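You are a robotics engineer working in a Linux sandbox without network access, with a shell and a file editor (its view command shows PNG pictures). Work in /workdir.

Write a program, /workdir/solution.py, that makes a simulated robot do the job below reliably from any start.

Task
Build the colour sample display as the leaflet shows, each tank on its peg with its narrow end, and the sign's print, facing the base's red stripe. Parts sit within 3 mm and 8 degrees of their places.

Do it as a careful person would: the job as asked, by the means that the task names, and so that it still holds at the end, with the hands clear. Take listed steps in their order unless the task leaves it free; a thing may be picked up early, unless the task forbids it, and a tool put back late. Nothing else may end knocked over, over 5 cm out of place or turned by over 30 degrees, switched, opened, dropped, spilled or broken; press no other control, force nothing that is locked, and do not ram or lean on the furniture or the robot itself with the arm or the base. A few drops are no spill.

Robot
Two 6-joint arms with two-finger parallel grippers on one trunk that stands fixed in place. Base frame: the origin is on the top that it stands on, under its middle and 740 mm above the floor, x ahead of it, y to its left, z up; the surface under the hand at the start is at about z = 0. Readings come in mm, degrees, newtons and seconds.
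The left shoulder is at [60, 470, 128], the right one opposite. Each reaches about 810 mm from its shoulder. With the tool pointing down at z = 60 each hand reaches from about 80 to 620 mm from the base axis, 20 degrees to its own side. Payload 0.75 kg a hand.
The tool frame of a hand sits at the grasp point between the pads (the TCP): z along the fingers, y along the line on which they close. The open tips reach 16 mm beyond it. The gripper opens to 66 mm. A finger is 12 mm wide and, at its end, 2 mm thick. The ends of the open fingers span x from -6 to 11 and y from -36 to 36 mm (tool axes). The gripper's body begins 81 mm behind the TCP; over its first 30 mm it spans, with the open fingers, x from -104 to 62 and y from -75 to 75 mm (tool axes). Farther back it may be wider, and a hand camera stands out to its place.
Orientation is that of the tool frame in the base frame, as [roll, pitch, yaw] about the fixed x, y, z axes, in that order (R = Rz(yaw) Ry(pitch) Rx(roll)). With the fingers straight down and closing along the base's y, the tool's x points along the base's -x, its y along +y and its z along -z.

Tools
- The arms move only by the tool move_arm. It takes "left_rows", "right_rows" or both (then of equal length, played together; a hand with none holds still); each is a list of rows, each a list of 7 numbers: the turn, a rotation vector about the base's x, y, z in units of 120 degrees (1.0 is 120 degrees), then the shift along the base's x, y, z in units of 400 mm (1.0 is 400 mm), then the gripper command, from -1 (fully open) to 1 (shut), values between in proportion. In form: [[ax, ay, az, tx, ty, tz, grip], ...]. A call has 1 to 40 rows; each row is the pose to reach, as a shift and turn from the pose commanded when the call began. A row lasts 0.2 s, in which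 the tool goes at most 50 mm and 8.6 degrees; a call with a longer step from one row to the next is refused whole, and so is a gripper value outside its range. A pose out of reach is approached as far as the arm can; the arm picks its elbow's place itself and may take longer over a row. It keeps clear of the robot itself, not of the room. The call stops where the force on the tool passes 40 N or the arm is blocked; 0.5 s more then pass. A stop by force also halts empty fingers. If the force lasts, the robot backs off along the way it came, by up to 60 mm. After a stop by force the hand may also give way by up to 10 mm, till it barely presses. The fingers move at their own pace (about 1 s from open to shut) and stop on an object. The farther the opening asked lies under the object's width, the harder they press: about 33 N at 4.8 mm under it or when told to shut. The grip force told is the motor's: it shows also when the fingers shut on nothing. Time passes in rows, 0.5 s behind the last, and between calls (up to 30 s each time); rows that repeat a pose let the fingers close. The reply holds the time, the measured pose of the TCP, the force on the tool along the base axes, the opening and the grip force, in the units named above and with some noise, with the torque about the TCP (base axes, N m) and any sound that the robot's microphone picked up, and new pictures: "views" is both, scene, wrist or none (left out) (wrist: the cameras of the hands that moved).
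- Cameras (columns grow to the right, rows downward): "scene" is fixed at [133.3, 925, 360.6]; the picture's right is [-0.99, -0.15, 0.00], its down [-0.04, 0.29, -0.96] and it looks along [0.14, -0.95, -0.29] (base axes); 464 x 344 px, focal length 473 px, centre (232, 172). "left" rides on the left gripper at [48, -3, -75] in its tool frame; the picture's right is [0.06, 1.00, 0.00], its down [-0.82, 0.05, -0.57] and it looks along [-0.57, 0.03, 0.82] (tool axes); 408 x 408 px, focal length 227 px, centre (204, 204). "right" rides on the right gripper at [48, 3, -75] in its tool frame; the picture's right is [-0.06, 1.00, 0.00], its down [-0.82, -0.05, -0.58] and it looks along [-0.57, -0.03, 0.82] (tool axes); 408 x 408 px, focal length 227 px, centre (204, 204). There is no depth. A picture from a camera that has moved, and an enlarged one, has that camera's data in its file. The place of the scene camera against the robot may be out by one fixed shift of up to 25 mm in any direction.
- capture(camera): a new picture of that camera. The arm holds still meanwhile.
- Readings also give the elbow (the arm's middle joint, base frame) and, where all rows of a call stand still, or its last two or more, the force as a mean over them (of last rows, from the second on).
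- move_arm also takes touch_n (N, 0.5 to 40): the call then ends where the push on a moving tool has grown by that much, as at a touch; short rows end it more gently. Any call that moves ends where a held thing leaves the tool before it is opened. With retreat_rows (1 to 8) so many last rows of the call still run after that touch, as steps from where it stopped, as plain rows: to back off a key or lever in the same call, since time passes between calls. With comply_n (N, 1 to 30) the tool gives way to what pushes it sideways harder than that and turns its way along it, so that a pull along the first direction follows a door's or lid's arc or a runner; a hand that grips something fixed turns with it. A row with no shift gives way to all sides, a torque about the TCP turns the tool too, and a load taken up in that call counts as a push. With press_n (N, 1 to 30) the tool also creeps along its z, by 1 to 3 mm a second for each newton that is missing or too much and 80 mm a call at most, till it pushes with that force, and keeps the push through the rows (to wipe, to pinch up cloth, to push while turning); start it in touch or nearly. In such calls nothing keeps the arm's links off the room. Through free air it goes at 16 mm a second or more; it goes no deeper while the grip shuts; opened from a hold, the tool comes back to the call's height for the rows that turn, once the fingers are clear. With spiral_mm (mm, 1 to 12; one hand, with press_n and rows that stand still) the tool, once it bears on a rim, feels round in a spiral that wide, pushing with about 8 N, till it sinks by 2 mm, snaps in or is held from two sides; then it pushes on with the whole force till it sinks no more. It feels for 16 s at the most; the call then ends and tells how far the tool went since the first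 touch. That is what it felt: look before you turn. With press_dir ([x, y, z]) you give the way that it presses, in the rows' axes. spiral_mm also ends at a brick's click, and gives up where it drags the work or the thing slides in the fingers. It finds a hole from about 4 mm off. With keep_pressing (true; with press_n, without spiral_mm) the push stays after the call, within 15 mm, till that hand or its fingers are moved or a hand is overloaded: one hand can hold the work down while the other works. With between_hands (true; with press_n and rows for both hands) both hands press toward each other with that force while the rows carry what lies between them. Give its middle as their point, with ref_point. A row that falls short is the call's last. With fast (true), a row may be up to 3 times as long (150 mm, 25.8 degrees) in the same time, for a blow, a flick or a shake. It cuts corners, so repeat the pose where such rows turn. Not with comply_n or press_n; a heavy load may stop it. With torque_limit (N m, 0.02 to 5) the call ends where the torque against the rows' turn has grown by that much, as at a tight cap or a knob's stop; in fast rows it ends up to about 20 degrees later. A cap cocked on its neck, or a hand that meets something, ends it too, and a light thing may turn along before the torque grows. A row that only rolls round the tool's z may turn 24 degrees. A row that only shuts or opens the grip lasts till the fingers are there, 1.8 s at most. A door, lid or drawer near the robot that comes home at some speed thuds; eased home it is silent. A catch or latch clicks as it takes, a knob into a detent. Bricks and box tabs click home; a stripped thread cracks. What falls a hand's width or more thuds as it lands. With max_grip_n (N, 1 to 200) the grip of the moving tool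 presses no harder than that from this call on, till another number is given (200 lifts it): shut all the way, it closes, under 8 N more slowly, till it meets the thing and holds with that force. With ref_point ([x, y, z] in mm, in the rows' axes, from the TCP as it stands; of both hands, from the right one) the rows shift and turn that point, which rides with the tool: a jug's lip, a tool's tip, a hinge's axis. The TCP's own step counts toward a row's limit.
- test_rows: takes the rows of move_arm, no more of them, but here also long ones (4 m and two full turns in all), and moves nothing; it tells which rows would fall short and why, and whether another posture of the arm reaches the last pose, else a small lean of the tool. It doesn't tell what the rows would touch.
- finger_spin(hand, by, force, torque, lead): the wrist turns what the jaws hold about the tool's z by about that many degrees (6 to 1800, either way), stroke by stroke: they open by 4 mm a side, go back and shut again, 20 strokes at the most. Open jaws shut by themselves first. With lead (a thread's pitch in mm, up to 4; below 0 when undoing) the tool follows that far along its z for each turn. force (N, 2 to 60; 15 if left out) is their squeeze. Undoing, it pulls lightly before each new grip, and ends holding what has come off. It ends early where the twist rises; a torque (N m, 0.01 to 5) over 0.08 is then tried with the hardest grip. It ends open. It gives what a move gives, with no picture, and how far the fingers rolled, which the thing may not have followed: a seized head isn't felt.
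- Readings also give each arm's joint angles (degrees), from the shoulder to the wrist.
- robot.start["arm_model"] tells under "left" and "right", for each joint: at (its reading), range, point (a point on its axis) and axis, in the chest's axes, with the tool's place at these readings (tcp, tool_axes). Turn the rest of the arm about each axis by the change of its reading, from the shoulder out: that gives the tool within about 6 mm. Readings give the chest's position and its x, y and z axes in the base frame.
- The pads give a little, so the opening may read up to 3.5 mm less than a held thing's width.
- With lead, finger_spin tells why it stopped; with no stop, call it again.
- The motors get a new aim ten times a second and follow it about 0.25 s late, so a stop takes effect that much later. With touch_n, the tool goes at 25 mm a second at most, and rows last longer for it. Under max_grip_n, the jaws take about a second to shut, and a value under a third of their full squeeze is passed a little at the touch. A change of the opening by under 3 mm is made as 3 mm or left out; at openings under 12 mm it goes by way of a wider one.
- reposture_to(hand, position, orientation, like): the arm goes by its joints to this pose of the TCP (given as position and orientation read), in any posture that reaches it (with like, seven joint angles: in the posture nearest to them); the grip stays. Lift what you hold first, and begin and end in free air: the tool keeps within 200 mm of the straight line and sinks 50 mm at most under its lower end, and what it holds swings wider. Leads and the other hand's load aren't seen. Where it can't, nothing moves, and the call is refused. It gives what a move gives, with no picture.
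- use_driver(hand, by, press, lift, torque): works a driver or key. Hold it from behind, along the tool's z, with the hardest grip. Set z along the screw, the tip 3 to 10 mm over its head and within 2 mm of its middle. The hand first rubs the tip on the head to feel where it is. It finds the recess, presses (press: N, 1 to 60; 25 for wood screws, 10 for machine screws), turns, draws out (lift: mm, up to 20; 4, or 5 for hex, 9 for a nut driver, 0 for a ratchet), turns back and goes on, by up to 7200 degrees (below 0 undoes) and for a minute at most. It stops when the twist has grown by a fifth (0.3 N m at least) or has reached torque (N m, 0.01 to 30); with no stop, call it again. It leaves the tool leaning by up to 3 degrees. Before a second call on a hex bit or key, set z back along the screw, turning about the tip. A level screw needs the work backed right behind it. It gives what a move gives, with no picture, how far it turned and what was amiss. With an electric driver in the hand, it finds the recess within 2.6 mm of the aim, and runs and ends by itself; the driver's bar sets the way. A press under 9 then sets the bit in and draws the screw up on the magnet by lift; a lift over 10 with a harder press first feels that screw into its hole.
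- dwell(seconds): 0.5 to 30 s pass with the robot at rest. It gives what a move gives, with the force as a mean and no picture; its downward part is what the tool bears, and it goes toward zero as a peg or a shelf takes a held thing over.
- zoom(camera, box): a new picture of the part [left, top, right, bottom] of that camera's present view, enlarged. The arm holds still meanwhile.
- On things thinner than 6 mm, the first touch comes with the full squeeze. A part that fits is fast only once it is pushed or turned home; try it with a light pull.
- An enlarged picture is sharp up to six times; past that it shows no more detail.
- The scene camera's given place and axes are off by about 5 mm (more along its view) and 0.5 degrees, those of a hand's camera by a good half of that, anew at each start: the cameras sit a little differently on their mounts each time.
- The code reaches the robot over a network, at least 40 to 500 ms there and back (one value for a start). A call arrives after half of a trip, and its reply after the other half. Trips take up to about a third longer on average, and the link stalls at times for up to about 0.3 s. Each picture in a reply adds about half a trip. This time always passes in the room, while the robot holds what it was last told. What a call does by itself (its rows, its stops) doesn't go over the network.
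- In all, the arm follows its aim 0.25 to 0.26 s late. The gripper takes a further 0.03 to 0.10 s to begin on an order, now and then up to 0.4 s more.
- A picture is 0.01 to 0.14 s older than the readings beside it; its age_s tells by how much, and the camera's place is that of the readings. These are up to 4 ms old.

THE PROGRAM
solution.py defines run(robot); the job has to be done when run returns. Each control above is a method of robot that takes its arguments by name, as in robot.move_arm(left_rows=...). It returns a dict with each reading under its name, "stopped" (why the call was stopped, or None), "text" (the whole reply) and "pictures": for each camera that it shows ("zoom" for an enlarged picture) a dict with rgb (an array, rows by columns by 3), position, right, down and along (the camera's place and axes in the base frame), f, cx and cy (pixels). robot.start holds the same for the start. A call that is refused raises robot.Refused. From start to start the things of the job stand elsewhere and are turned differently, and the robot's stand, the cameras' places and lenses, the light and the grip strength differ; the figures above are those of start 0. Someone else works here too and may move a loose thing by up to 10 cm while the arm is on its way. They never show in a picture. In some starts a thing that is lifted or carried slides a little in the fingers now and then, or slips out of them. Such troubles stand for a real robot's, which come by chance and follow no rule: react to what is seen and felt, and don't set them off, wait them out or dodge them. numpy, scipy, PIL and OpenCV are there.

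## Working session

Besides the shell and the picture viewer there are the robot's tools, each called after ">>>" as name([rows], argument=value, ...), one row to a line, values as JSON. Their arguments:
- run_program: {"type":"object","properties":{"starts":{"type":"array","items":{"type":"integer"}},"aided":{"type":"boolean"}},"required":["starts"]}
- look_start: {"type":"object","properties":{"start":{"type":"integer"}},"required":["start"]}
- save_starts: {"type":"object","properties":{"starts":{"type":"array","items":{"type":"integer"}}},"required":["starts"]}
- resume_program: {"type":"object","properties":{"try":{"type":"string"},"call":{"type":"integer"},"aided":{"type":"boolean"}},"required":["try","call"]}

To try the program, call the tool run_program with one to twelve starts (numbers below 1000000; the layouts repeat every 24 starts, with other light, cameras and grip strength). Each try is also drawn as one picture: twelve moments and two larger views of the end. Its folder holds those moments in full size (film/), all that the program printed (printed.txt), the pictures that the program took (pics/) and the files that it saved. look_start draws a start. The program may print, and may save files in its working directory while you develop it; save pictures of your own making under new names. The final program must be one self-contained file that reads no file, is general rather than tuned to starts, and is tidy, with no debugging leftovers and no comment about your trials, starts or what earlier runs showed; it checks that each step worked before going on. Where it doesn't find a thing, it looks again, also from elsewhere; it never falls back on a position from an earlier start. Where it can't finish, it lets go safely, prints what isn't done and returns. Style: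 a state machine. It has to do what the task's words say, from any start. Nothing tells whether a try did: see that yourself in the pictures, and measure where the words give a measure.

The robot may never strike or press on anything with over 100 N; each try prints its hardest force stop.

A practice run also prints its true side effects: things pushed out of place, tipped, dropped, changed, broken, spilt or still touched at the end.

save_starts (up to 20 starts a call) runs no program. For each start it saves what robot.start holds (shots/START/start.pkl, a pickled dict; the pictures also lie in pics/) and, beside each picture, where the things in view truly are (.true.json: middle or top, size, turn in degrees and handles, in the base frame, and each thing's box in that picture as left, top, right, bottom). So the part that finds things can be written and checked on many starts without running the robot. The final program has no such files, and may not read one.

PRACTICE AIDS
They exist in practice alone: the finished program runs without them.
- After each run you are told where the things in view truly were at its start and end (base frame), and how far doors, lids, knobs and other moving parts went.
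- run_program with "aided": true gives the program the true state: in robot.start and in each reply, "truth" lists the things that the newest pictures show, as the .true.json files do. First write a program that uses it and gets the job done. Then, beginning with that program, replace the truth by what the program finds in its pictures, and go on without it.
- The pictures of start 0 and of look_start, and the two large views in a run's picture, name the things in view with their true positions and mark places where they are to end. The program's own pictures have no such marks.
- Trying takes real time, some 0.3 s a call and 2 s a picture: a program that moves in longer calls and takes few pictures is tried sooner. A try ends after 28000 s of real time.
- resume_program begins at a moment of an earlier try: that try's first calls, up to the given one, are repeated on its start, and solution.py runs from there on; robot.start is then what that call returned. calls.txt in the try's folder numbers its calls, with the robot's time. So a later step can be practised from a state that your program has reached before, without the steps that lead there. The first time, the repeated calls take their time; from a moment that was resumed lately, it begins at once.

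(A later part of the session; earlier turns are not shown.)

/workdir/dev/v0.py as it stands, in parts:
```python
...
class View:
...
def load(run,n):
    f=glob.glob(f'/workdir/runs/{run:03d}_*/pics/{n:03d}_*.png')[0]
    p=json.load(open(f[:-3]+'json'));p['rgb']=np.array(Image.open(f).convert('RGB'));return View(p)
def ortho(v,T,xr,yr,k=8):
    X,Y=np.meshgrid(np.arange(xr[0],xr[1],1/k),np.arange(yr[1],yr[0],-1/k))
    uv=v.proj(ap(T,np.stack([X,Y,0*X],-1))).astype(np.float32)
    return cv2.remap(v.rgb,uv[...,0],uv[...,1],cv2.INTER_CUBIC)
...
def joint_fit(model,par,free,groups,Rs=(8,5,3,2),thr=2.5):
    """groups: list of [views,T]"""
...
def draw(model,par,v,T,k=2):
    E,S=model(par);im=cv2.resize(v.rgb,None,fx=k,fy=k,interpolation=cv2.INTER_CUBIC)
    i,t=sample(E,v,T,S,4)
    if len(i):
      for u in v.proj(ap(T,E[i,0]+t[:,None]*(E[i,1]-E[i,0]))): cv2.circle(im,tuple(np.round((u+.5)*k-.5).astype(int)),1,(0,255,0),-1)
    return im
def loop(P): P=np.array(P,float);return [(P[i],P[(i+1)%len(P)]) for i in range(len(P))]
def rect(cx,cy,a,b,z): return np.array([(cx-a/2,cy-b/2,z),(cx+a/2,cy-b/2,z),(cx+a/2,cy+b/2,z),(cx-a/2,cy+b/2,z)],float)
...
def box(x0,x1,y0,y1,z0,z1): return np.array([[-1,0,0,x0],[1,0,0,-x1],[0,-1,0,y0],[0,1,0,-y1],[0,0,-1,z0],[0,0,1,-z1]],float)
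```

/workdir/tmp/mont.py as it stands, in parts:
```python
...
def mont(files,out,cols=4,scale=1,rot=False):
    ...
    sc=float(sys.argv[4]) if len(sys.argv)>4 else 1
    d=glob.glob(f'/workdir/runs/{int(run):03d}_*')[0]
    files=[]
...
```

View /workdir/tmp/m.png

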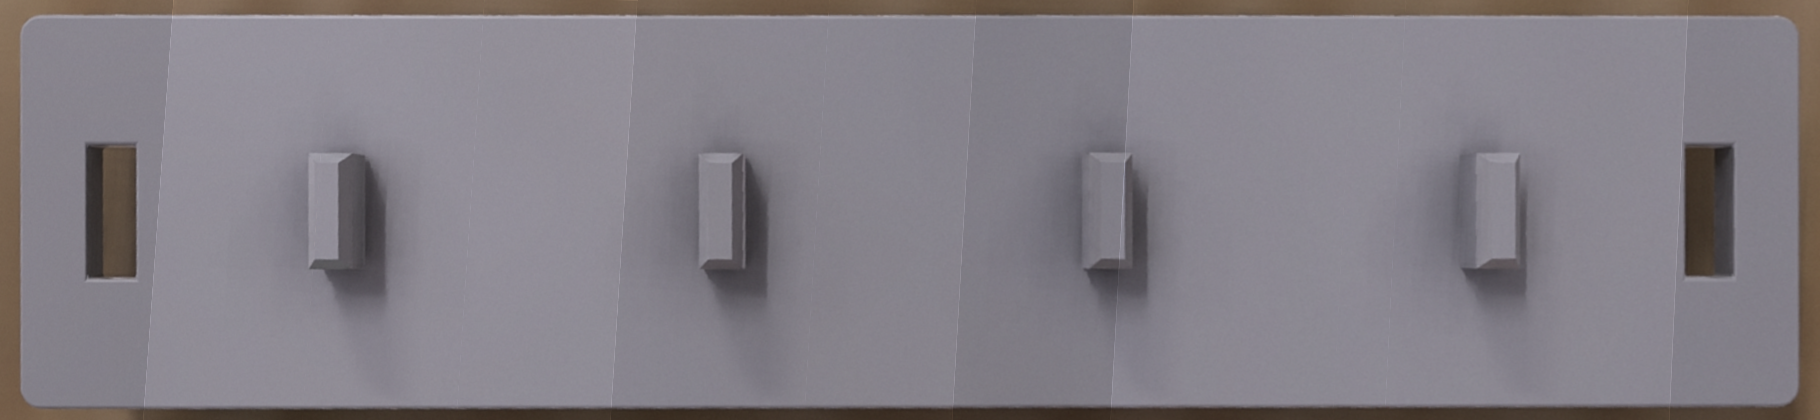

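```bash
cd /workdir; df -h . | tail -1; cat > dev/rec.py <<'E'
class Recorder:
    """development only: logs every call"""
    def __init__(s, robot):
        s._r = robot; s.start = robot.start; s.Refused = robot.Refused
        s._f = open('log.pkl', 'wb'); s._put('start', {}, robot.start)
    def _put(s, name, kw, r):
        import pickle, zlib
        d = dict(r)
        d['pictures'] = {c: {**{k: v for k, v in p.items() if k != 'rgb'}, 'crc': zlib.crc32(p['rgb'][::7, ::7].tobytes())} for c, p in r.get('pictures', {}).items()}
        pickle.dump((name, kw, d), s._f); s._f.flush()
    def note(s, *a):
        import pickle
        pickle.dump(('note', a, {}), s._f); s._f.flush()
    def __getattr__(s, name):
        def call(**kw):
            r = getattr(s._r, name)(**kw); s._put(name, kw, r); return r
        return call
E
cat > dev/log.py <<'E'
import pickle,glob,zlib,os,json,numpy as np
from PIL import Image
def rundir(run): return glob.glob(f'/workdir/runs/{int(run):03d}_*')[0]
class Pic(dict):
    def __missing__(s,k):
        if k=='rgb': return np.array(Image.open(s['file']).convert('RGB'))
        raise KeyError(k)
def read(run):
    d=rundir(run);L=[]
    with open(d+'/log.pkl','rb') as f:
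        while True:
            try: L.append(pickle.load(f))
            except (EOFError,pickle.UnpicklingError): break
    c=d+'/crc.json'
    if os.path.exists(c): m={int(k):v for k,v in json.load(open(c)).items()}
    else:
        m={zlib.crc32(np.array(Image.open(f).convert('RGB'))[::7,::7].tobytes()):f for f in glob.glob(d+'/pics/*.png')}
        json.dump(m,open(c,'w'))
    for n,k,r in L:
        for cam,p in r.get('pictures',{}).items(): r['pictures'][cam]=Pic(p,file=m.get(p['crc']))
    return L
E
cat > dev/k0.py <<'E'
import numpy as np, pickle, time, os
from scipy.spatial.transform import Rotation as Ro
def pose(p=(0,0,0),R=None,yaw=0):
    T=np.eye(4);T[:3,3]=p;T[:3,:3]=Ro.from_euler('z',yaw,degrees=True).as_matrix() if R is None else R;return T
def rx(a): c,s=np.cos(np.radians(a)),np.sin(np.radians(a));return np.array([[1,0,0],[0,c,-s],[0,s,c]])
def ry(a): c,s=np.cos(np.radians(a)),np.sin(np.radians(a));return np.array([[c,0,s],[0,1,0],[-s,0,c]])
def rz(a): c,s=np.cos(np.radians(a)),np.sin(np.radians(a));return np.array([[c,-s,0],[s,c,0],[0,0,1]])
SG={'left':-1,'right':1}
def fk(h,q):
    s=SG[h];R=rz(s*q[0])@ry(q[1]);p=np.array([60,-470*s,128.])+R@[59.55,0,300]
    R=R@ry(q[2]);p=p+R@[0,0,300];R=R@rz(s*q[3])@ry(q[4])@rz(s*q[5]);return pose(p+R@[0,0,199.8],R)
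def ik(h,T):
    s=SG[h];w=T[:3,3]-199.8*T[:3,2]-[60,-470*s,128.];a=np.degrees(np.arctan2(w[1],w[0]));r=np.hypot(*w[:2]);d=np.linalg.norm(w)
    u=np.hypot(59.55,300);o=np.degrees(np.arctan2(59.55,300))
    c=(d*d-u*u-300**2)/(2*u*300)
    if c>1: return None
    e=np.arccos(c);q2=np.degrees(np.arctan2(r,w[2])-np.arctan2(300*np.sin(e),u+300*np.cos(e)))-o;q3=np.degrees(e)+o
    M=(rz(a)@ry(q2+q3)).T@T[:3,:3]
    return np.array([s*a,q2,q3,s*np.degrees(np.arctan2(M[1,2],M[0,2])),np.degrees(np.arccos(M[2,2])),s*np.degrees(np.arctan2(M[2,1],-M[2,0]))])
def down(yaw,pitch=0,roll=0): return rz(yaw)@ry(pitch)@rx(roll)@np.diag([-1.,1,-1])
def tool(r,h): return pose(r[h+'_position'],Ro.from_euler('xyz',r[h+'_orientation'],degrees=True).as_matrix())
def okq(q): return q is not None and q[2]>25 and q[4]<121 and q[4]>15 and abs(q[5])<168 and abs(q[3])<100 and q[1]<66
class A:
    def __init__(s,robot,h):
        s.r=robot;s.h=h;s.upd(robot.start);s.cmd=s.T.copy();s.g=-1
    def upd(s,r): s.T=tool(r,s.h);s.last=r
    def row(s,T,g):
        return [*(Ro.from_matrix(T[:3,:3]@s.cmd[:3,:3].T).as_rotvec(degrees=True)/120),*((T[:3,3]-s.cmd[:3,3])/400),g]
    def send(s,Ts,g=None,**k):
        if g is not None: s.g=g
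        r=s.r.move_arm(**{s.h+'_rows':[[float(x) for x in s.row(T,s.g)] for T in Ts]},**k);s.cmd=Ts[-1].copy();s.upd(r)
        x=[v for k,v in r.items() if 'reach' in k]
        if x or r['stopped']: print(x,r['stopped'])
        return r
    def goq(s,q,**k):
        q0=ik(s.h,s.cmd);n=1
        while True:
            Ts=[fk(s.h,q0+(q-q0)*i/n) for i in range(n+1)]
            if all(np.linalg.norm(a[:3,3]-b[:3,3])<35 and Ro.from_matrix(a[:3,:3]@b[:3,:3].T).magnitude()<.135 for a,b in zip(Ts,Ts[1:])): break
            n+=1
        Ts=Ts[1:]
        while len(Ts)>40: s.send(Ts[:40]);Ts=Ts[40:]
        return s.send(Ts,**k)
    def go(s,p,R,**k): return s.goq(ik(s.h,pose(p,R)),**k)
def zoomat(robot,h,pic,P,half):
    d=np.array(P)-pic['position'];z=d@pic['along']
    u=pic['cx']+pic['f']*(d@pic['right'])/z;v=pic['cy']+pic['f']*(d@pic['down'])/z
    H,W=pic['rgb'].shape[:2];hv=int(round(half*H/W))
    u=int(np.clip(u,half,W-half));v=int(np.clip(v,hv,H-hv))
    return robot.zoom(camera=h,box=[u-half,v-hv,u+half,v+hv])
E
cat dev/rec.py dev/k0.py - > solution.py <<'E'
def run(robot):
    robot=Recorder(robot);t=time.time()
    L=A(robot,'left');R=A(robot,'right')
    L.go([300,300,230],down(-30))
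    q=ik('right',pose([230,-110,150],down(90,10)))
    R.goq(q,views='wrist')
    for j in range(6):
        for d in [1]*4+[-1]*9+[1]*5:
            q=q.copy();q[j]+=d*(.3 if j<3 else .6)
            robot.note('step',j,q)
            R.send([fk('right',q)],views='wrist')
    print(time.time()-t)
    rng=np.random.default_rng(0)
    B=np.array([227,12,20.])
    for a,o in ((R,L),(L,R)):
        o.go([300,-300*SG[o.h],230],down(30*SG[o.h]))
        n=0
        while n<36:
            Rm=down(rng.uniform(-180,180),rng.uniform(-30,30),rng.uniform(-15,15))
            look=Rm@[-.35,0,.94];dist=rng.uniform(200,330)
            p=B+np.r_[rng.uniform(-30,30,2),0]-look*dist-Rm@[48,0,-75]
            q=ik(a.h,pose(p,Rm))
            if not okq(q) or p[2]<110 or p[0]<170 or p[0]>400 or p[1]*SG[a.h]>60: continue
            n+=1;robot.note('pose',a.h,q)
            a.goq(q,views='wrist')
    print(time.time()-t)
E
```

```text
/dev/vda        252G  1.5G   80G   2% /
```

>>> run_program(starts=[0,24])

```text
start 0: the program ran to its end; ended at 361 s after 184 calls; force stops 0; side effects: none; picture: runs/006_start0/film.png
truly, at the start (base frame, mm): black display base middle [227.0, 12.0, 10.0], turned -170.0 degrees; stepped side panel middle [333.0, 395.0, 64.0], turned -98.0 degrees; stepped side panel middle [339.0, 440.0, 64.0], turned -98.0 degrees; pegged shelf middle [261.0, 238.0, 20.0], turned 4.0 degrees; pegged shelf middle [279.0, -164.0, 23.0], turned 9.0 degrees; red sample tank middle [427.0, -39.0, 13.0], turned -91.0 degrees; orange sample tank middle [364.0, -290.0, 13.0], turned 129.0 degrees; yellow sample tank middle [571.0, -222.0, 13.0], turned -38.0 degrees; green sample tank middle [208.0, -266.0, 13.0], turned -85.0 degrees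; blue sample tank middle [123.0, -280.0, 13.0], turned 34.0 degrees; purple sample tank middle [284.0, -338.0, 13.0], turned -86.0 degrees; black sample tank middle [418.0, -428.0, 13.0], turned 107.0 degrees; white sample tank middle [457.0, -351.0, 13.0], turned -11.0 degrees; teal header sign middle [317.0, 352.0, 40.0], turned -8.0 degrees; shelf rest middle [279.0, -164.0, 8.0], turned 9.0 degrees; shelf rest middle [377.0, 231.0, 8.0], turned -19.0 degrees
truly, at the end (base frame, mm): black display base middle [227.0, 12.0, 10.0], turned -170.0 degrees; stepped side panel middle [333.0, 395.0, 64.0], turned -98.0 degrees; stepped side panel middle [339.0, 440.0, 64.0], turned -98.0 degrees; pegged shelf middle [261.0, 238.0, 20.0], turned 4.0 degrees; pegged shelf middle [279.0, -164.0, 23.0], turned 9.0 degrees; red sample tank middle [427.0, -39.0, 13.0], turned -91.0 degrees; orange sample tank middle [364.0, -290.0, 13.0], turned 129.0 degrees; yellow sample tank middle [571.0, -222.0, 13.0], turned -38.0 degrees; green sample tank middle [208.0, -266.0, 13.0], turned -85.0 degrees; blue sample tank middle [123.0, -280.0, 13.0], turned 34.0 degrees; purple sample tank middle [284.0, -338.0, 13.0], turned -86.0 degrees; black sample tank middle [418.0, -428.0, 13.0], turned 107.0 degrees; white sample tank middle [457.0, -351.0, 13.0], turned -11.0 degrees; teal header sign middle [317.0, 352.0, 40.0], turned -8.0 degrees; shelf rest middle [279.0, -164.0, 8.0], turned 9.0 degrees; shelf rest middle [377.0, 231.0, 8.0], turned -19.0 degrees
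152.05640125274658
446.14851927757263

start 24: the program ran to its end; ended at 374 s after 184 calls; force stops 0; side effects: none; picture: runs/006_start24/film.png
truly, at the start (base frame, mm): black display base middle [227.0, 12.0, 10.0], turned -170.0 degrees; stepped side panel middle [333.0, 395.0, 64.0], turned -98.0 degrees; stepped side panel middle [339.0, 440.0, 64.0], turned -98.0 degrees; pegged shelf middle [261.0, 238.0, 20.0], turned 4.0 degrees; pegged shelf middle [279.0, -164.0, 23.0], turned 9.0 degrees; red sample tank middle [427.0, -39.0, 13.0], turned -91.0 degrees; orange sample tank middle [364.0, -290.0, 13.0], turned 129.0 degrees; yellow sample tank middle [571.0, -222.0, 13.0], turned -38.0 degrees; green sample tank middle [208.0, -266.0, 13.0], turned -85.0 degrees; purple sample tank middle [284.0, -338.0, 13.0], turned -86.0 degrees; black sample tank middle [418.0, -428.0, 13.0], turned 107.0 degrees; white sample tank middle [457.0, -351.0, 13.0], turned -11.0 degrees; teal header sign middle [317.0, 352.0, 40.0], turned -8.0 degrees; short black film piece middle [330.0, 612.0, 70.0], turned -180.0 degrees; teal vinyl stripe middle [352.0, 536.0, 70.0], turned -180.0 degrees; long black film piece middle [384.0, 693.0, 70.0], turned -180.0 degrees
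truly, at the end (base frame, mm): black display base middle [227.0, 12.0, 10.0], turned -170.0 degrees; stepped side panel middle [333.0, 395.0, 64.0], turned -98.0 degrees; stepped side panel middle [339.0, 440.0, 64.0], turned -98.0 degrees; pegged shelf middle [261.0, 238.0, 20.0], turned 4.0 degrees; pegged shelf middle [279.0, -164.0, 23.0], turned 9.0 degrees; red sample tank middle [427.0, -39.0, 13.0], turned -91.0 degrees; orange sample tank middle [364.0, -290.0, 13.0], turned 129.0 degrees; yellow sample tank middle [571.0, -222.0, 13.0], turned -38.0 degrees; green sample tank middle [208.0, -266.0, 13.0], turned -85.0 degrees; purple sample tank middle [284.0, -338.0, 13.0], turned -86.0 degrees; black sample tank middle [418.0, -428.0, 13.0], turned 107.0 degrees; white sample tank middle [457.0, -351.0, 13.0], turned -11.0 degrees; teal header sign middle [317.0, 352.0, 40.0], turned -8.0 degrees; shelf rest middle [279.0, -164.0, 8.0], turned 9.0 degrees; shelf rest middle [377.0, 231.0, 8.0], turned -19.0 degrees; sample display leaflet middle [607.0, 50.0, 133.0], turned -93.0 degrees
154.9923870563507
452.8894109725952
```

```bash
cd /workdir; ls runs; cat runs/00[67]*/printed.txt
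```

```text
002_start1
004_start0
005_start0
006_start0
006_start24
152.05640125274658
446.14851927757263
154.9923870563507
452.8894109725952
```

```bash
cd /workdir; sed -i "s|def rundir(run): .*|def rundir(run):\n    a,_,b=str(run).partition('_');return glob.glob(f'/workdir/runs/{int(a):03d}_start{b or \"*\"}')[0]|" dev/log.py; sed -i "s|d=glob.glob(f'/workdir/runs/{int(run):03d}_\*')\[0\]|sys.path.insert(0,'/workdir/dev');from log import rundir;d=rundir(run)|" tmp/mont.py
cat > dev/g_base.py <<'E'
import sys;sys.path[:0]=['dev','tmp']
from v0 import *
from mont import mont
import log
def base(p,sol=True):
    E=[];c=p['c']
    for z,i in ((0,p['i']),(-20,0)):
        L,W=140-i,88-i
        E+=[((-L+c,s*W,z),(L-c,s*W,z)) for s in(-1,1)]+[((s*L,-W+c,z),(s*L,W-c,z)) for s in(-1,1)]
    for s in (-1,1): E+=loop(rect(s*p['hx'],p['hy'],p['ha'],p['hb'],0))
    E+=loop(rect(0,p['sy'],p['sa'],p['sb'],p['sz']))
    return np.array(E,float),[box(-140+p['i'],140-p['i'],-88+p['i'],88-p['i'],-20,0)]
if __name__=='__main__':
    L=log.read('6_0');V=[]
    for i,(n,k,r) in enumerate(L):
        if n=='note' and k[0]=='pose': V.append(View(L[i+1][2]['pictures'][k[1]]))
    T=pose((227,12,20),yaw=-170)
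    par=dict(c=6,i=0,hx=114,hy=5,ha=7.2,hb=80,sy=-76,sa=256,sb=12,sz=0)
    mont([draw(base,par,v,T,1) for v in V[:8]+V[36:44]],'tmp/m.png',4)
E
python3 dev/g_base.py
```

```text
(no output)
```

View /workdir/tmp/m.png

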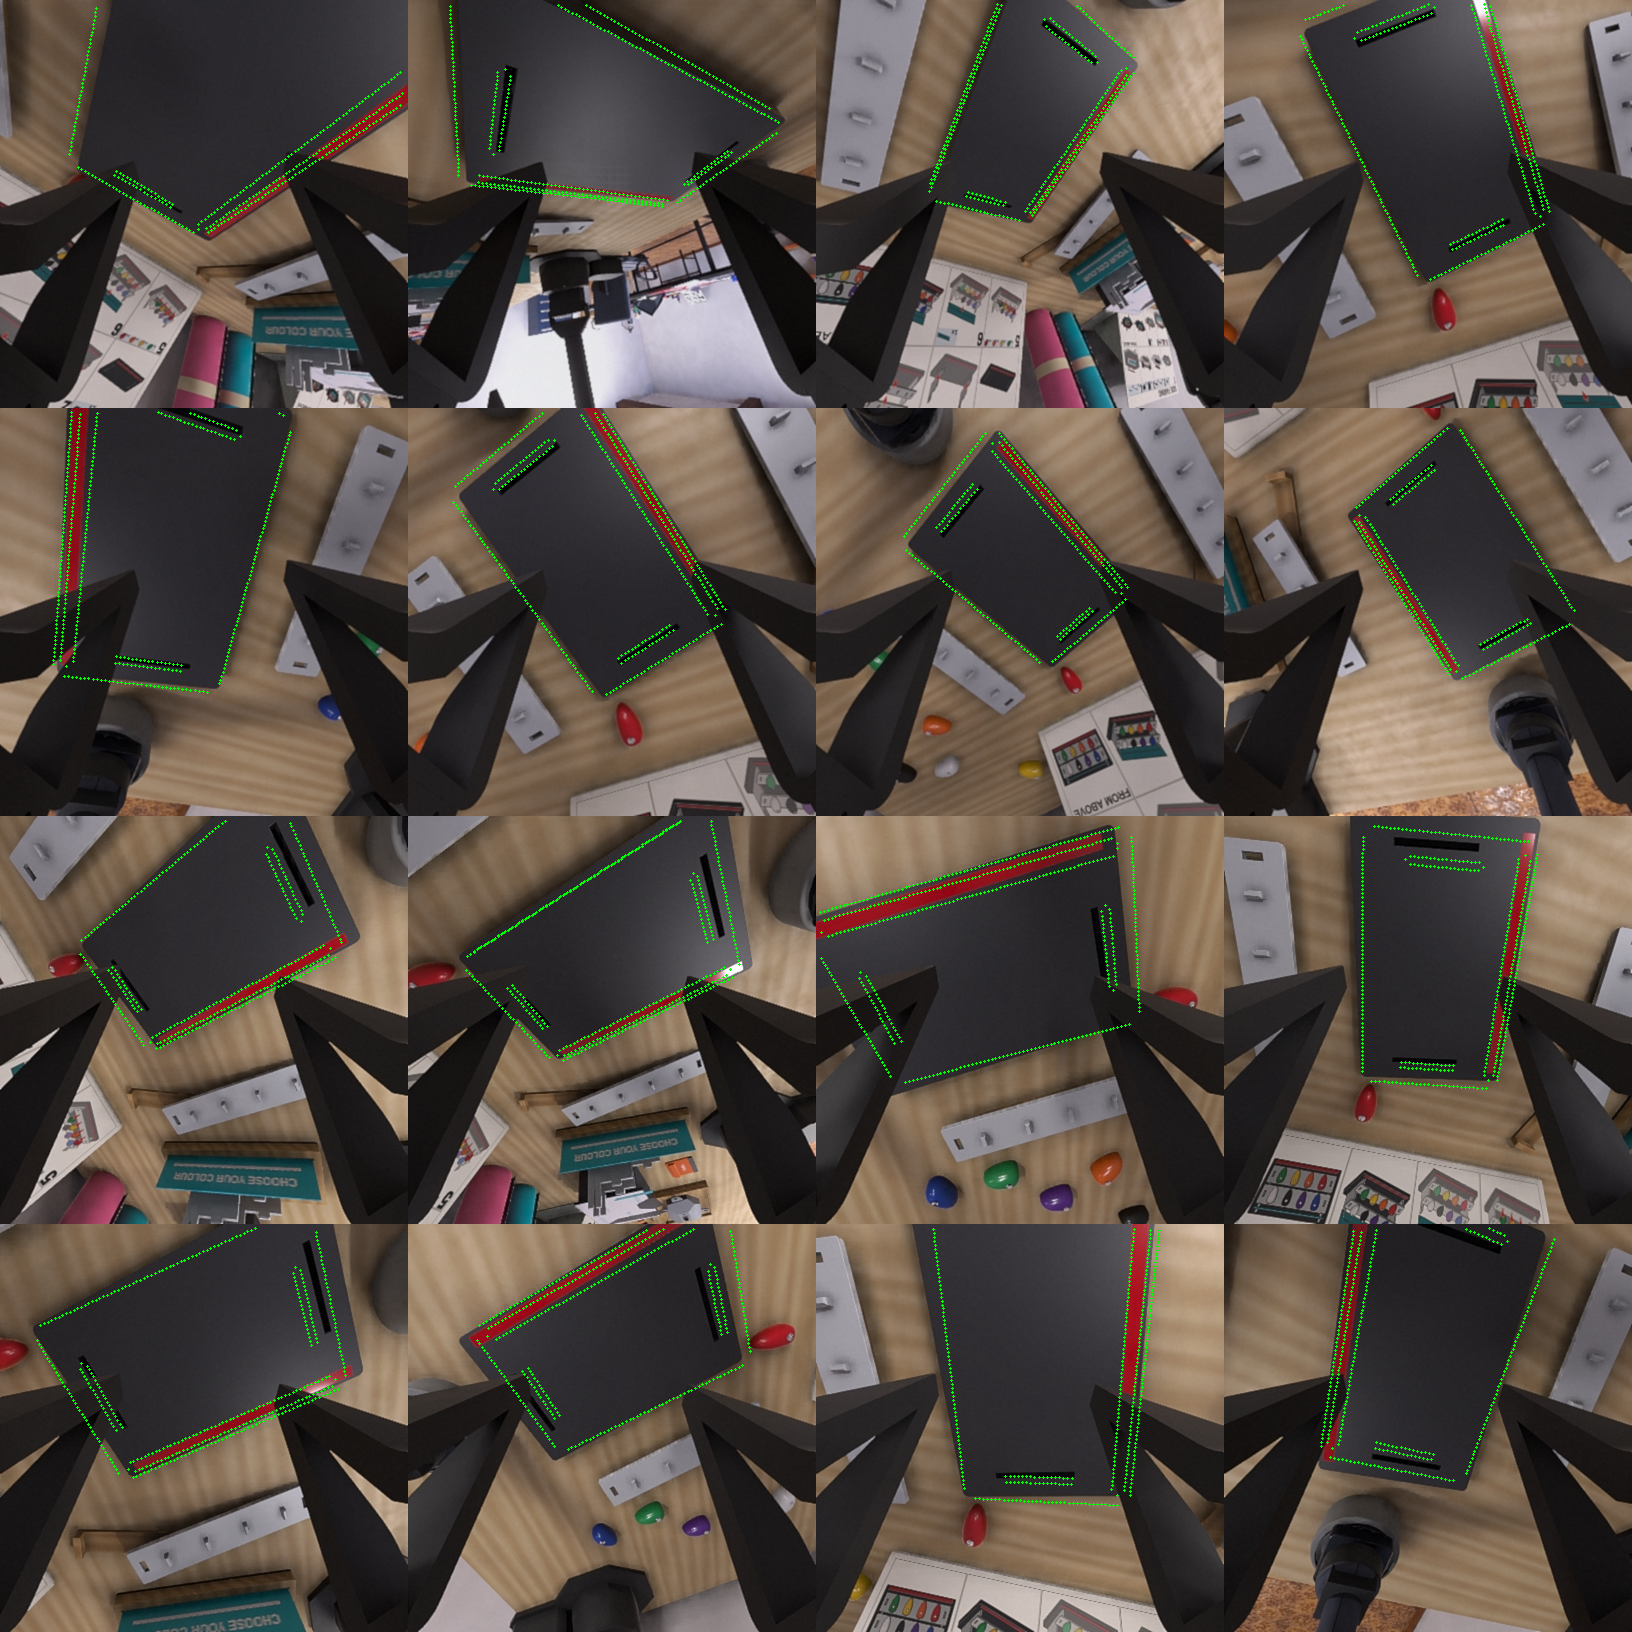

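```bash
cd /workdir; cat > src/a_geom.py <<'E'
import cv2
import numpy as np
from scipy.optimize import least_squares
from scipy.spatial import ConvexHull
from scipy.spatial.transform import Rotation

# ----------------------------------------------------------------------------------------------
# Rigid motions. A pose is a 4x4 matrix, lengths are in mm, angles in degrees.
# ----------------------------------------------------------------------------------------------
X, Y, Z = np.eye(3)
RAD = np.pi / 180


def rx(a):
    c, s = np.cos(a * RAD), np.sin(a * RAD)
    return np.array([[1, 0, 0], [0, c, -s], [0, s, c]])


def ry(a):
    c, s = np.cos(a * RAD), np.sin(a * RAD)
    return np.array([[c, 0, s], [0, 1, 0], [-s, 0, c]])


def rz(a):
    c, s = np.cos(a * RAD), np.sin(a * RAD)
    return np.array([[c, -s, 0], [s, c, 0], [0, 0, 1]])


def pose(p=(0, 0, 0), R=None):
    T = np.eye(4)
    T[:3, 3] = p
    if R is not None:
        T[:3, :3] = R
    return T


def inv(T):
    return pose(-T[:3, :3].T @ T[:3, 3], T[:3, :3].T)


def apply(T, points):
    return np.asarray(points, float) @ T[:3, :3].T + T[:3, 3]


def rotvec(R):
    return Rotation.from_matrix(R).as_rotvec(degrees=True)


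def nudge(T, x):
    """T turned by x[:3] about its own origin and shifted by x[3:], both in the outer axes."""
    return pose(T[:3, 3] + x[3:], Rotation.from_rotvec(x[:3], degrees=True).as_matrix() @ T[:3, :3])


def difference(A, B):
    """The x for which nudge(B, x) is A."""
    return np.concatenate([rotvec(A[:3, :3] @ B[:3, :3].T), A[:3, 3] - B[:3, 3]])


def shifted(T, d):
    return pose(T[:3, 3] + d, T[:3, :3])


def norm(v):
    return float(np.linalg.norm(v))


def unit(v):
    return v / (np.linalg.norm(v, axis=-1, keepdims=True) + 1e-12)


def wrap(a):
    return (a + 180) % 360 - 180


def yaw_of(T):
    return np.degrees(np.arctan2(T[1, 0] - T[0, 1], T[0, 0] + T[1, 1]))


def tilt_of(T):
    return np.degrees(np.arccos(np.clip(T[2, 2], -1, 1)))


def play(T, turn, shift, frame=None):
    """Spread of the pose T: rows of turns and shifts about the axes and origin of frame."""
    frame = T if frame is None else frame
    axes = frame[:3, :3].T
    turns = axes * np.broadcast_to(turn, 3)[:, None]
    shifts = axes * np.broadcast_to(shift, 3)[:, None]
    return np.block([[turns, np.cross(turns * RAD, T[:3, 3] - frame[:3, 3])], [np.zeros((3, 3)), shifts]])
E
cat > src/c_fit.py <<'E'


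# ----------------------------------------------------------------------------------------------
# Pictures, and fitting a known shape to their edges
# ----------------------------------------------------------------------------------------------
BINS = 8


def sample(image, uv):
    uv = uv.astype(np.float32)
    return cv2.remap(image, uv[..., 0], uv[..., 1], cv2.INTER_CUBIC, borderMode=cv2.BORDER_REPLICATE)


class View:
    """A picture with its camera's pose T; blind marks what the fingers cover."""

    def __init__(self, picture, T, fingers=()):
        self.rgb, self.T, self.f = picture['rgb'], T, picture['f']
        self.centre = np.array([picture['cx'], picture['cy']]) - 0.5
        self.size = np.array(self.rgb.shape[1::-1])
        self.image = cv2.GaussianBlur(16 * np.sqrt(self.rgb.astype(np.float32) + 6), (0, 0), 0.8)
        self.blind = np.zeros(self.rgb.shape[:2], np.uint8)
        for outline in fingers:
            corners = np.round(outline[:, :2] / outline[:, 2:] * self.f + self.centre).astype(np.int32)
            cv2.fillPoly(self.blind, [cv2.convexHull(corners)], 1)
        self.blind = cv2.dilate(self.blind, np.ones((5, 5), np.uint8))
        gx, gy = (cv2.Sobel(self.image, cv2.CV_32F, *d) / 8 for d in ((1, 0), (0, 1)))
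        strongest = (gx ** 2 + gy ** 2).argmax(2)[..., None]
        self.gx, self.gy = (np.take_along_axis(g, strongest, 2)[..., 0] for g in (gx, gy))
        self.noise = max(0.35, float(np.percentile(np.hypot(self.gx, self.gy), 35)))
        self.distances = None

    @property
    def eye(self):
        return self.T[:3, 3]

    def project(self, points):
        local = (np.asarray(points, float) - self.eye) @ self.T[:3, :3]
        return local[..., :2] / np.maximum(local[..., 2:], 1e-2) * self.f + self.centre

    def jacobian(self, points, origin):
        """How the pixels of points move when their body is nudged about origin: (n, 2, 6)."""
        local = (points - self.eye) @ self.T[:3, :3]
        axes, depth = self.T[:3, :3].T, local[:, 2, None, None]
        shift = self.f / depth * (axes[:2] - local[:, :2, None] / depth * axes[2])
        return np.concatenate([np.cross((points - origin)[:, None], shift) * RAD, shift], 2)

    def rays(self, uv):
        xy = (np.asarray(uv, float) - self.centre) / self.f
        return np.concatenate([xy, np.ones(xy.shape[:-1] + (1,))], -1) @ self.T[:3, :3].T

    def on_plane(self, uv, height):
        rays = self.rays(uv)
        return self.eye + rays * ((height - self.eye[2]) / np.minimum(rays[..., 2:], -1e-3))

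    def sees(self, points, margin=4):
        uv = self.project(points)
        inside = ((uv >= margin) & (uv <= self.size - 1 - margin)).all(-1)
        u, v = np.moveaxis(np.where(inside[..., None], uv, 0).round().astype(int), -1, 0)
        return inside & (self.blind[v, u] == 0) & ((points - self.eye) @ self.T[:3, 2] > 10)

    def edge_distances(self):
        """Per direction of its normal, the distance to the nearest edge: (weak/strong, BINS, rows, cols)."""
        if self.distances is None:
            direction = np.arctan2(self.gy, self.gx) / np.pi * BINS
            gx, gy = (self.gx * 64).astype(np.int16), (self.gy * 64).astype(np.int16)
            self.distances = np.empty((2, BINS) + self.blind.shape, np.uint8)
            for level, limit in enumerate((1.0 + 2 * self.noise, 4.5 + 2 * self.noise)):
                edges = (cv2.Canny(gx, gy, 48 * limit, 64 * limit, L2gradient=True) > 0) & (self.blind == 0)
                for k in range(BINS):
                    mine = edges & (abs((direction - k + BINS / 2) % BINS - BINS / 2) < 0.9)
                    distance = cv2.distanceTransform((~mine).astype(np.uint8), cv2.DIST_L2, 5)
                    self.distances[level, k] = np.minimum(distance * 4, 255)
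        return self.distances

    def edges_across(self, uv, normals, reach):
        """Along each normal: where the likeliest edge within reach lies, and how clear it is (0..1)."""
        steps = np.arange(-reach - 1, reach + 1.01, 0.5)
        along = normals[:, None] * steps[:, None] + uv[:, None]
        side = normals[:, None, ::-1] * [-2, 2]
        profile = sum(sample(self.image, along + k * side) for k in (-1, 0, 1)) / 3
        slope = np.linalg.norm(profile[:, 2:] - profile[:, :-2], axis=2)
        middle, steps = slope[:, 1:-1], steps[2:-2]
        peaks = (middle >= slope[:, 2:]) & (middle > slope[:, :-2])
        best = (peaks * np.sqrt(middle) * np.exp(-(steps / (0.75 * reach)) ** 2)).argmax(1)
        rows = np.arange(len(uv))
        a, b, c = (slope[rows, best + k] for k in range(3))
        offset = steps[best] + np.clip(0.25 * (a - c) / (a - 2 * b + c - 1e-9), -0.25, 0.25)
        floor = 0.8 + 2 * self.noise
        return offset, peaks[rows, best] * np.clip((b - floor) / (1.5 * floor), 0, 1)


def unhidden(points, eye, bodies):
    """Which points can be seen from eye past the solids of the bodies, given as (shape, pose)."""
    clear = np.ones(len(points), bool)
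    for shape, T in bodies:
        back = inv(T)
        local, origin = apply(back, points), apply(back, eye)
        near = local @ shape.planes[:, :, :3].reshape(-1, 3).T + shape.planes[:, :, 3].ravel() + 0.1
        near = near.reshape((len(points),) + shape.planes.shape[:2])
        far = shape.planes[:, :, :3] @ origin + shape.planes[:, :, 3] + 0.1
        crossing = near / (near - far + 1e-12)
        enter = np.where(near > far, crossing, 0).max(2, initial=0)
        leave = np.where(near < far, crossing, 1).min(2, initial=1)
        clear &= ~(enter < leave).any(1)
    return clear


def outline(view, shape, T, others, spacing):
    """The shape's edge points that the view should show, in the shape's frame, with their normals there."""
    points, tangents = shape.edge_points(view, T, spacing)
    world = apply(T, points)
    keep = np.flatnonzero(view.sees(world))
    keep = keep[unhidden(world[keep], view.eye, [(shape, T), *others])]
    along = view.project(world[keep] + 0.01 * tangents[keep] @ T[:3, :3].T) - view.project(world[keep])
    return points[keep], unit(along[:, ::-1] * [-1, 1])


class Fit:
    """A fitted pose T, its covariance, and the share of the expected edge points that were found."""

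    def __init__(self, T, covariance, found, expected):
        self.T, self.covariance, self.found, self.expected = T, covariance, found, expected
        self.quality = found / (expected + 4)


def refine(views, shape, T, prior, spread, others=(), reaches=(5, 3, 2, 2), spacing=4):
    """Gauss-Newton on the edges next to the outline, tied loosely to the prior pose."""
    information = np.linalg.inv(spread.T @ spread + 1e-6 * np.eye(6))
    hessian, found, expected = information, 0.0, 0
    for reach in reaches:
        rows, offsets, weights = [np.zeros((0, 6))], [np.zeros(0)], [np.zeros(0)]
        for view in views:
            points, normals = outline(view, shape, T, others, spacing)
            if len(points):
                world = apply(T, points)
                offset, weight = view.edges_across(view.project(world), normals, reach)
                rows.append(np.einsum('ni,nij->nj', normals, view.jacobian(world, T[:3, 3])))
                offsets.append(offset)
                weights.append(weight)
        J, offset, weight = map(np.concatenate, (rows, offsets, weights))
        away, step = difference(T, prior), np.zeros(6)
        for scale in np.geomspace(reach, reach / 4, 5):
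            robust = weight / (1 + ((offset - J @ step) / scale) ** 2) ** 2
            hessian = (J.T * robust) @ J + information
            step = np.linalg.solve(hessian, J.T @ (robust * offset) - information @ away)
        T = nudge(T, step)
        found, expected = float((np.sqrt(weight) * np.exp(-((offset - J @ step) / 1.3) ** 4)).sum()), len(J)
    return Fit(T, np.linalg.inv(hessian), found, expected)


def search(views, shape, T, spread, others, rng):
    """A few well-separated poses within the spread at which the outline meets edges of its direction."""
    probes = []
    for view in views:
        points, normals = outline(view, shape, T, others, 4)
        pick = rng.permutation(len(points))[:300 // len(views)]
        if len(pick):
            world = apply(T, points[pick])
            direction = np.round(np.arctan2(normals[pick, 1], normals[pick, 0]) / np.pi * BINS).astype(int) % BINS
            probes.append((view, view.project(world), view.jacobian(world, T[:3, 3]) @ spread.T, direction))
    if not probes:
        return [T]
    motion = np.concatenate([probe[2] for probe in probes]).reshape(-1, len(spread))
    metric = motion.T @ motion / len(motion) * 2
    gains, modes = np.linalg.eigh(metric)
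    gains = np.sqrt(np.maximum(gains, 1e-9))

    def score(z, blur):
        closeness = np.exp(-0.5 * (np.arange(256) / 4 / blur) ** 2).astype(np.float32)
        total = 0
        for view, uv, J, direction in probes:
            moved = (z @ J.reshape(-1, len(spread)).T).reshape(len(z), -1, 2) + uv + 0.5
            u, v = (np.clip(moved[..., k], 0, view.size[k] - 1).astype(int) for k in range(2))
            total = total + closeness[view.edge_distances()[:, direction, v, u]].sum((0, 2))
        return total / len(motion) - 0.006 * (z ** 2).sum(1)

    def leaders(z, blur, count):
        z, chosen = z[np.argsort(-score(z, blur))], []
        while len(z) and len(chosen) < count:
            chosen.append(z[0])
            gap = z - z[0]
            z = z[((gap @ metric) * gap).sum(1) > (1.2 * blur) ** 2]
        return np.array(chosen)

    blur = np.clip(gains[-1] / 2.5, 1.5, 12)
    z = leaders(np.vstack([np.zeros(len(spread)), 1.2 * rng.standard_normal((1500, len(spread)))]), blur, 12)
    for blur in np.geomspace(blur, 1.2, 6):
        jitter = rng.standard_normal((len(z), 70, len(spread))) * np.minimum(0.55 * blur / gains, 0.5)
        z = leaders(np.vstack([z, (z[:, None] + jitter @ modes.T).reshape(-1, len(spread))]), blur, 10)
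    values = score(z, blur)
    return [nudge(T, x) for x in z[values > values[0] - 0.12][:4] @ spread]


def locate(views, shape, T, spread, others=(), enough=0.8):
    """The best fit of the shape within the spread round T."""
    def merit(fit):
        away = difference(fit.T, T)
        return fit.quality - 0.002 * away @ np.linalg.solve(spread.T @ spread + 1e-4 * np.eye(6), away)

    best = refine(views, shape, T, T, spread, others)
    rng = np.random.default_rng(0)
    for centre, width in ((T, 1.0), (None, 0.5)):
        if best.quality >= enough:
            break
        for start in search(views, shape, best.T if centre is None else centre, spread * width, others, rng):
            best = max(best, refine(views, shape, start, T, spread, others, (4, 2, 2)), key=merit)
    return best
E
cat > src/b_shapes.py <<'E'


# ----------------------------------------------------------------------------------------------
# The shapes of the parts
# ----------------------------------------------------------------------------------------------
def ring(corners):
    corners = np.asarray(corners, float)
    return list(zip(corners, np.roll(corners, -1, 0)))


def rectangle(x, y, z, half_x, half_y):
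    return np.array([(x + i * half_x, y + j * half_y, z) for i, j in ((-1, -1), (1, -1), (1, 1), (-1, 1))], float)


def rounded(z, half_x, half_y, radius):
    """The straight pieces of a rectangle with rounded corners."""
    return ([((radius - half_x, s * half_y, z), (half_x - radius, s * half_y, z)) for s in (-1, 1)]
            + [((s * half_x, radius - half_y, z), (s * half_x, half_y - radius, z)) for s in (-1, 1)])


def block(xs, ys, zs):
    return np.array([(x, y, z) for x in xs for y in ys for z in zs], float)


class Shape:
    """Straight edges to look for, and convex solids (given by their corners) that hide what lies behind."""

    def __init__(self, edges, solids):
        self.edges, self.solids = np.array(edges, float).reshape(-1, 2, 3), solids
        self.corners = np.vstack(solids)
        faces = [np.unique(ConvexHull(solid).equations.round(4), axis=0) for solid in solids]
        count = max(map(len, faces))
        self.planes = np.array([face[np.arange(count) % len(face)] for face in faces])
        runs = self.edges[:, 1] - self.edges[:, 0]
        pieces = np.clip(np.linalg.norm(runs, axis=1) * 3, 6, 500).astype(int)
        self.owner = np.repeat(np.arange(len(runs)), pieces)
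        self.first = np.cumsum(pieces) - pieces
        share = (np.arange(pieces.sum()) - self.first[self.owner] + 0.5) / pieces[self.owner]
        self.points = self.edges[self.owner, 0] + share[:, None] * runs[self.owner]
        self.steps = (runs / pieces[:, None])[self.owner]

    def edge_points(self, view, T, spacing):
        """Points along the edges, about spacing pixels apart and off the corners, with their tangents."""
        lengths = np.linalg.norm(view.project(apply(T, self.points + self.steps / 2))
                                 - view.project(apply(T, self.points - self.steps / 2)), axis=1)
        lengths = np.minimum(lengths, 50)
        run = np.cumsum(lengths)
        run -= (run - lengths)[self.first][self.owner]
        total = np.add.reduceat(lengths, self.first)[self.owner]
        centred = (run - total / 2) / spacing
        keep = np.floor(centred) > np.floor(centred - lengths / spacing)
        keep &= abs(run - lengths / 2 - total / 2) < total / 2 - 2.5
        return self.points[keep], unit(self.steps[keep])
E
cat > dev/lib.py <<'E'
import sys,glob,os
sys.path[:0]=['/workdir/dev','/workdir/tmp']
exec(compile(''.join(open(f).read() for f in sorted(glob.glob('/workdir/src/*.py'))),'/workdir/tmp/all.py','exec'))
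open('/workdir/tmp/all.py','w').write(''.join(open(f).read() for f in sorted(glob.glob('/workdir/src/*.py'))))
import log,time,pickle,json
from mont import mont
np.set_printoptions(precision=2,suppress=True,linewidth=200)
def camT(p):
    u,_,v=np.linalg.svd(np.array([p['right'],p['down'],p['along']],float).T);return pose(p['position'],u@v)
def draw(view,bodies,k=1,others=(),sp=4):
    im=cv2.resize(view.rgb,None,fx=k,fy=k,interpolation=cv2.INTER_CUBIC)
    for i,(sh,T) in enumerate(bodies):
        P,n=outline(view,sh,T,[b for j,b in enumerate(bodies) if j!=i]+list(others),sp)
        if not len(P): continue
        uv=view.project(apply(T,P));o,w=view.edges_across(uv,n,2)
        for u,oo,ww in zip(uv,o,w):
            x,y=np.round((u+.5)*k-.5).astype(int);im[y:y+1+(k>1),x:x+1+(k>1)]=(0,255,0) if ww>.3 and abs(oo)<1.2 else (255,0,255)
    return im
E
cat > dev/t1.py <<'E'
from lib import *
import g_base,v0
def mk(par):
    E,_=g_base.base(par);return Shape(E,[block((-140+par['i'],140-par['i']),(-88+par['i'],88-par['i']),(-20,0))])
par=dict(c=6,i=0,hx=114,hy=8,ha=7.2,hb=80,sy=-76,sa=260,sb=12,sz=0)
def fing(h):
    o=0 if h=='left' else 13
    L=np.array([(124,145),(126,175),(50,400),(-20,420),(-20,175)]);R=np.array([(272,155),(272,185),(350,410),(430,420),(430,205)])
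    if h=='right': L,R=R*[-1,1]+[408,0],L*[-1,1]+[408,0]
    return [np.c_[(a-204)/226.7,np.ones(5)] for a in (L,R)]
if __name__=='__main__':
  L=log.read('6_0');V=[];sh=mk(par);T=pose((227,12,20),rz(-170));G=[];ims=[]
  for i,(n,k,r) in enumerate(L):
    if n=='note' and k[0]=='pose':
        p=L[i+1][2]['pictures'][k[1]];v=View(p,camT(p),fing(k[1]));t=time.time()
        f=locate([v],sh,T,play(T,2.5,4,v.T),enough=1)
        print(k[1],round(f.quality,2),f.expected,difference(f.T,T),round(time.time()-t,2),round(v.noise,2))
        if f.quality>.6:
            w=v0.View(p);w.mask=lambda uv,v=v:v.blind[np.clip(uv[:,1],0,407).astype(int),np.clip(uv[:,0],0,407).astype(int)]>0;G.append([[w],f.T])
        if len(V)>=72: break
        V.append(v)
  par=v0.joint_fit(g_base.base,par,['i','hx','hy','ha','hb','sy','sa','sb','sz'],G[::3],Rs=(5,3,2))
E
python3 dev/t1.py | tail -42
```

```text
right 0.81 378 [-0.06  0.21  0.91 -0.29  2.46 -0.73] 0.73 0.72
right 0.75 310 [ 3.51 -0.32  1.31 -3.17  6.11  2.58] 0.87 0.62
right 0.78 236 [ 0.1  -0.71  0.55 -2.36  7.27  1.94] 0.86 0.59
right 0.68 356 [ 0.4  -0.09  1.66 -2.94  4.21  1.03] 0.92 0.63
right 0.81 241 [ 0.35 -0.6   1.24 -4.23  8.78  4.87] 0.77 0.61
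left 0.71 296 [-2.72  2.56  2.35 -9.89 -2.32  8.19] 0.76 0.75
left 0.81 338 [-1.11  1.44  0.97 -6.51 -8.89  9.59] 1.07 0.77
left 0.72 342 [ -2.03   2.63   1.66 -10.84   0.43   9.31] 0.87 0.69
left 0.68 317 [-1.33  2.57  1.54 -9.41 -6.14  9.58] 0.99 0.68
left 0.72 305 [-1.91  1.27  2.64 -6.56 -6.38 11.05] 1.05 0.69
left 0.71 310 [ -1.4    3.42   1.66 -12.14   2.49   5.13] 0.95 0.71
left 0.72 256 [-2.25  3.04  1.95 -9.2  -4.73 13.29] 0.8 0.6
left 0.75 258 [-1.22  2.28  2.18 -7.84  2.93  6.47] 0.8 0.72
left 0.81 326 [ -1.89   1.81   2.04 -12.49  -0.85   6.38] 1.24 0.7
left 0.62 266 [-1.14  1.61  1.73 -6.89  0.09 -2.12] 0.92 0.65
left 0.69 306 [-1.46  2.39  1.71 -8.81 -4.81  7.63] 0.99 0.64
left 0.89 362 [-2.79  1.67  2.3  -0.02 -4.07 15.31] 1.01 0.58
left 0.89 352 [-2.56  1.76  2.43 -3.31 -1.7  12.24] 0.92 0.58
left 0.88 349 [-2.49  2.29  2.61 -8.89  1.72  5.17] 1.14 0.59
left 0.81 302 [-3.15  1.81  2.39 -2.44 -1.2  12.53] 1.71 0.52
left 0.8 316 [ -2.78   2.28   2.36 -10.04   0.05   7.98] 1.76 0.65
left 0.76 268 [ -0.97   1.19   1.96 -11.53  -2.08   9.25] 2.29 0.71
left 0.82 301 [-2.55  1.65  2.48 -5.01 -2.37 12.69] 1.48 0.62
left 0.74 331 [ -1.18   1.11   1.89 -10.37  -1.63   7.66] 1.26 0.78
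left 0.69 283 [-1.17  2.63  1.93 -7.48 -3.6   8.76] 1.18 0.64
left 0.71 300 [-0.75  3.33  2.33 -9.35  3.    4.13] 1.34 0.71
left 0.87 330 [ -2.75   2.25   2.25 -11.58  -0.12   6.84] 1.21 0.63
left 0.72 308 [-1.42  3.02  2.39 -9.    2.61  5.22] 1.42 0.66
left 0.87 348 [-2.41  2.63  2.7  -9.52  0.57  6.21] 1.11 0.62
left 0.64 294 [-1.53  1.05  1.72 -4.57 -0.35 -1.9 ] 0.78 0.64
left 0.76 324 [-2.65  1.66  2.38 -1.31 -4.6  15.36] 1.04 0.61
left 0.84 360 [-2.71  1.71  1.94 -5.28 -3.32 13.46] 1.05 0.61
left 0.77 289 [ -1.07   1.31   1.68 -10.06  -4.74  10.36] 1.36 0.84
left 0.67 314 [-1.07  1.02  1.76 -9.41 -0.61  8.47] 1.21 0.65
left 0.71 339 [-0.38  1.5   1.74 -9.46  4.53  1.96] 0.97 0.63
left 0.75 260 [-1.5   2.61  2.2  -7.77  2.4   8.05] 0.9 0.68
left 0.8 307 [-3.34  2.37  2.64 -8.1   4.78  3.39] 0.97 0.61
left 0.72 280 [ -0.87   2.1    2.14 -12.14  -2.49   5.63] 1.02 0.81
left 0.7 289 [ -1.17   2.54   2.14 -11.91  -1.22   7.62] 0.9 0.77
left 0.71 308 [-1.52  3.08  2.33 -8.22 -1.14  7.28] 0.9 0.65
left 0.69 307 [-1.46  2.61  2.55 -9.76 -0.78  8.88] 0.92 0.7
n 5583 med 0.13155248768660519 {'i': -0.16, 'hx': 114.36, 'hy': 7.76, 'ha': 6.03, 'hb': 80.36, 'sy': -78.82, 'sa': 257.67, 'sb': 11.44, 'sz': 0.55}
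```

```bash
cd /workdir; cat > dev/t2.py <<'E'
from lib import *
import g_base,v0,t1
par=dict(c=6,i=0,hx=114,hy=7.8,ha=7.2,hb=80.4,sy=-78.8,sa=257.7,sb=11.4,sz=0.5)
def ld(run,n):
    f=glob.glob(f'/workdir/runs/{run:03d}_*/pics/{n:03d}_*.png')[0]
    from PIL import Image
    p=json.load(open(f[:-3]+'json'));p['rgb']=np.array(Image.open(f).convert('RGB'));return p
if __name__=='__main__':
  P=[ld(5,n) for n in (35,36,38)];V=[View(p,camT(p),t1.fing('right')) for p in P]
  T=pose((227,12,20),rz(-170));sh=t1.mk(par)
  f=locate(V[:1],sh,T,play(T,2.5,4,V[0].T),enough=1);f=locate(V,sh,f.T,play(T,.5,1),enough=1);print(f.quality)
  W=[v0.View(p) for p in P]
  for w,v in zip(W,V): w.mask=lambda uv,v=v:v.blind[np.clip(uv[:,1],0,407).astype(int),np.clip(uv[:,0],0,407).astype(int)]>0
  G=[[W,f.T]];par=v0.joint_fit(g_base.base,par,['i','hx','hy','ha','hb','sy','sa','sb'],G,Rs=(4,3,2))
  ims=[(255*(v0.ortho(W[k],G[0][1],xr,(-92,62),5)/255.)**.5).astype(np.uint8) for k,xr in ((1,(-145,-90)),(2,(90,145)))]
  ims+=[cv2.resize(ld(5,17)['rgb'],None,fx=1.8,fy=1.8)[::-1,::-1],cv2.resize(ld(4,14)['rgb'],None,fx=1.8,fy=1.8)]
  h=770;from PIL import Image
  Image.fromarray(np.hstack([np.pad(i,((0,h-len(i)),(0,0),(0,0))) for i in ims])).save('tmp/m.png')
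E
python3 dev/t2.py
```

```text
0.8933503121456962
n 189 med 0.16304826164385863 {'i': 0.46, 'hx': 113.59, 'hy': 7.23, 'ha': 7.4, 'hb': 80.68, 'sy': -78.2, 'sa': 258.6, 'sb': 11.32}
```

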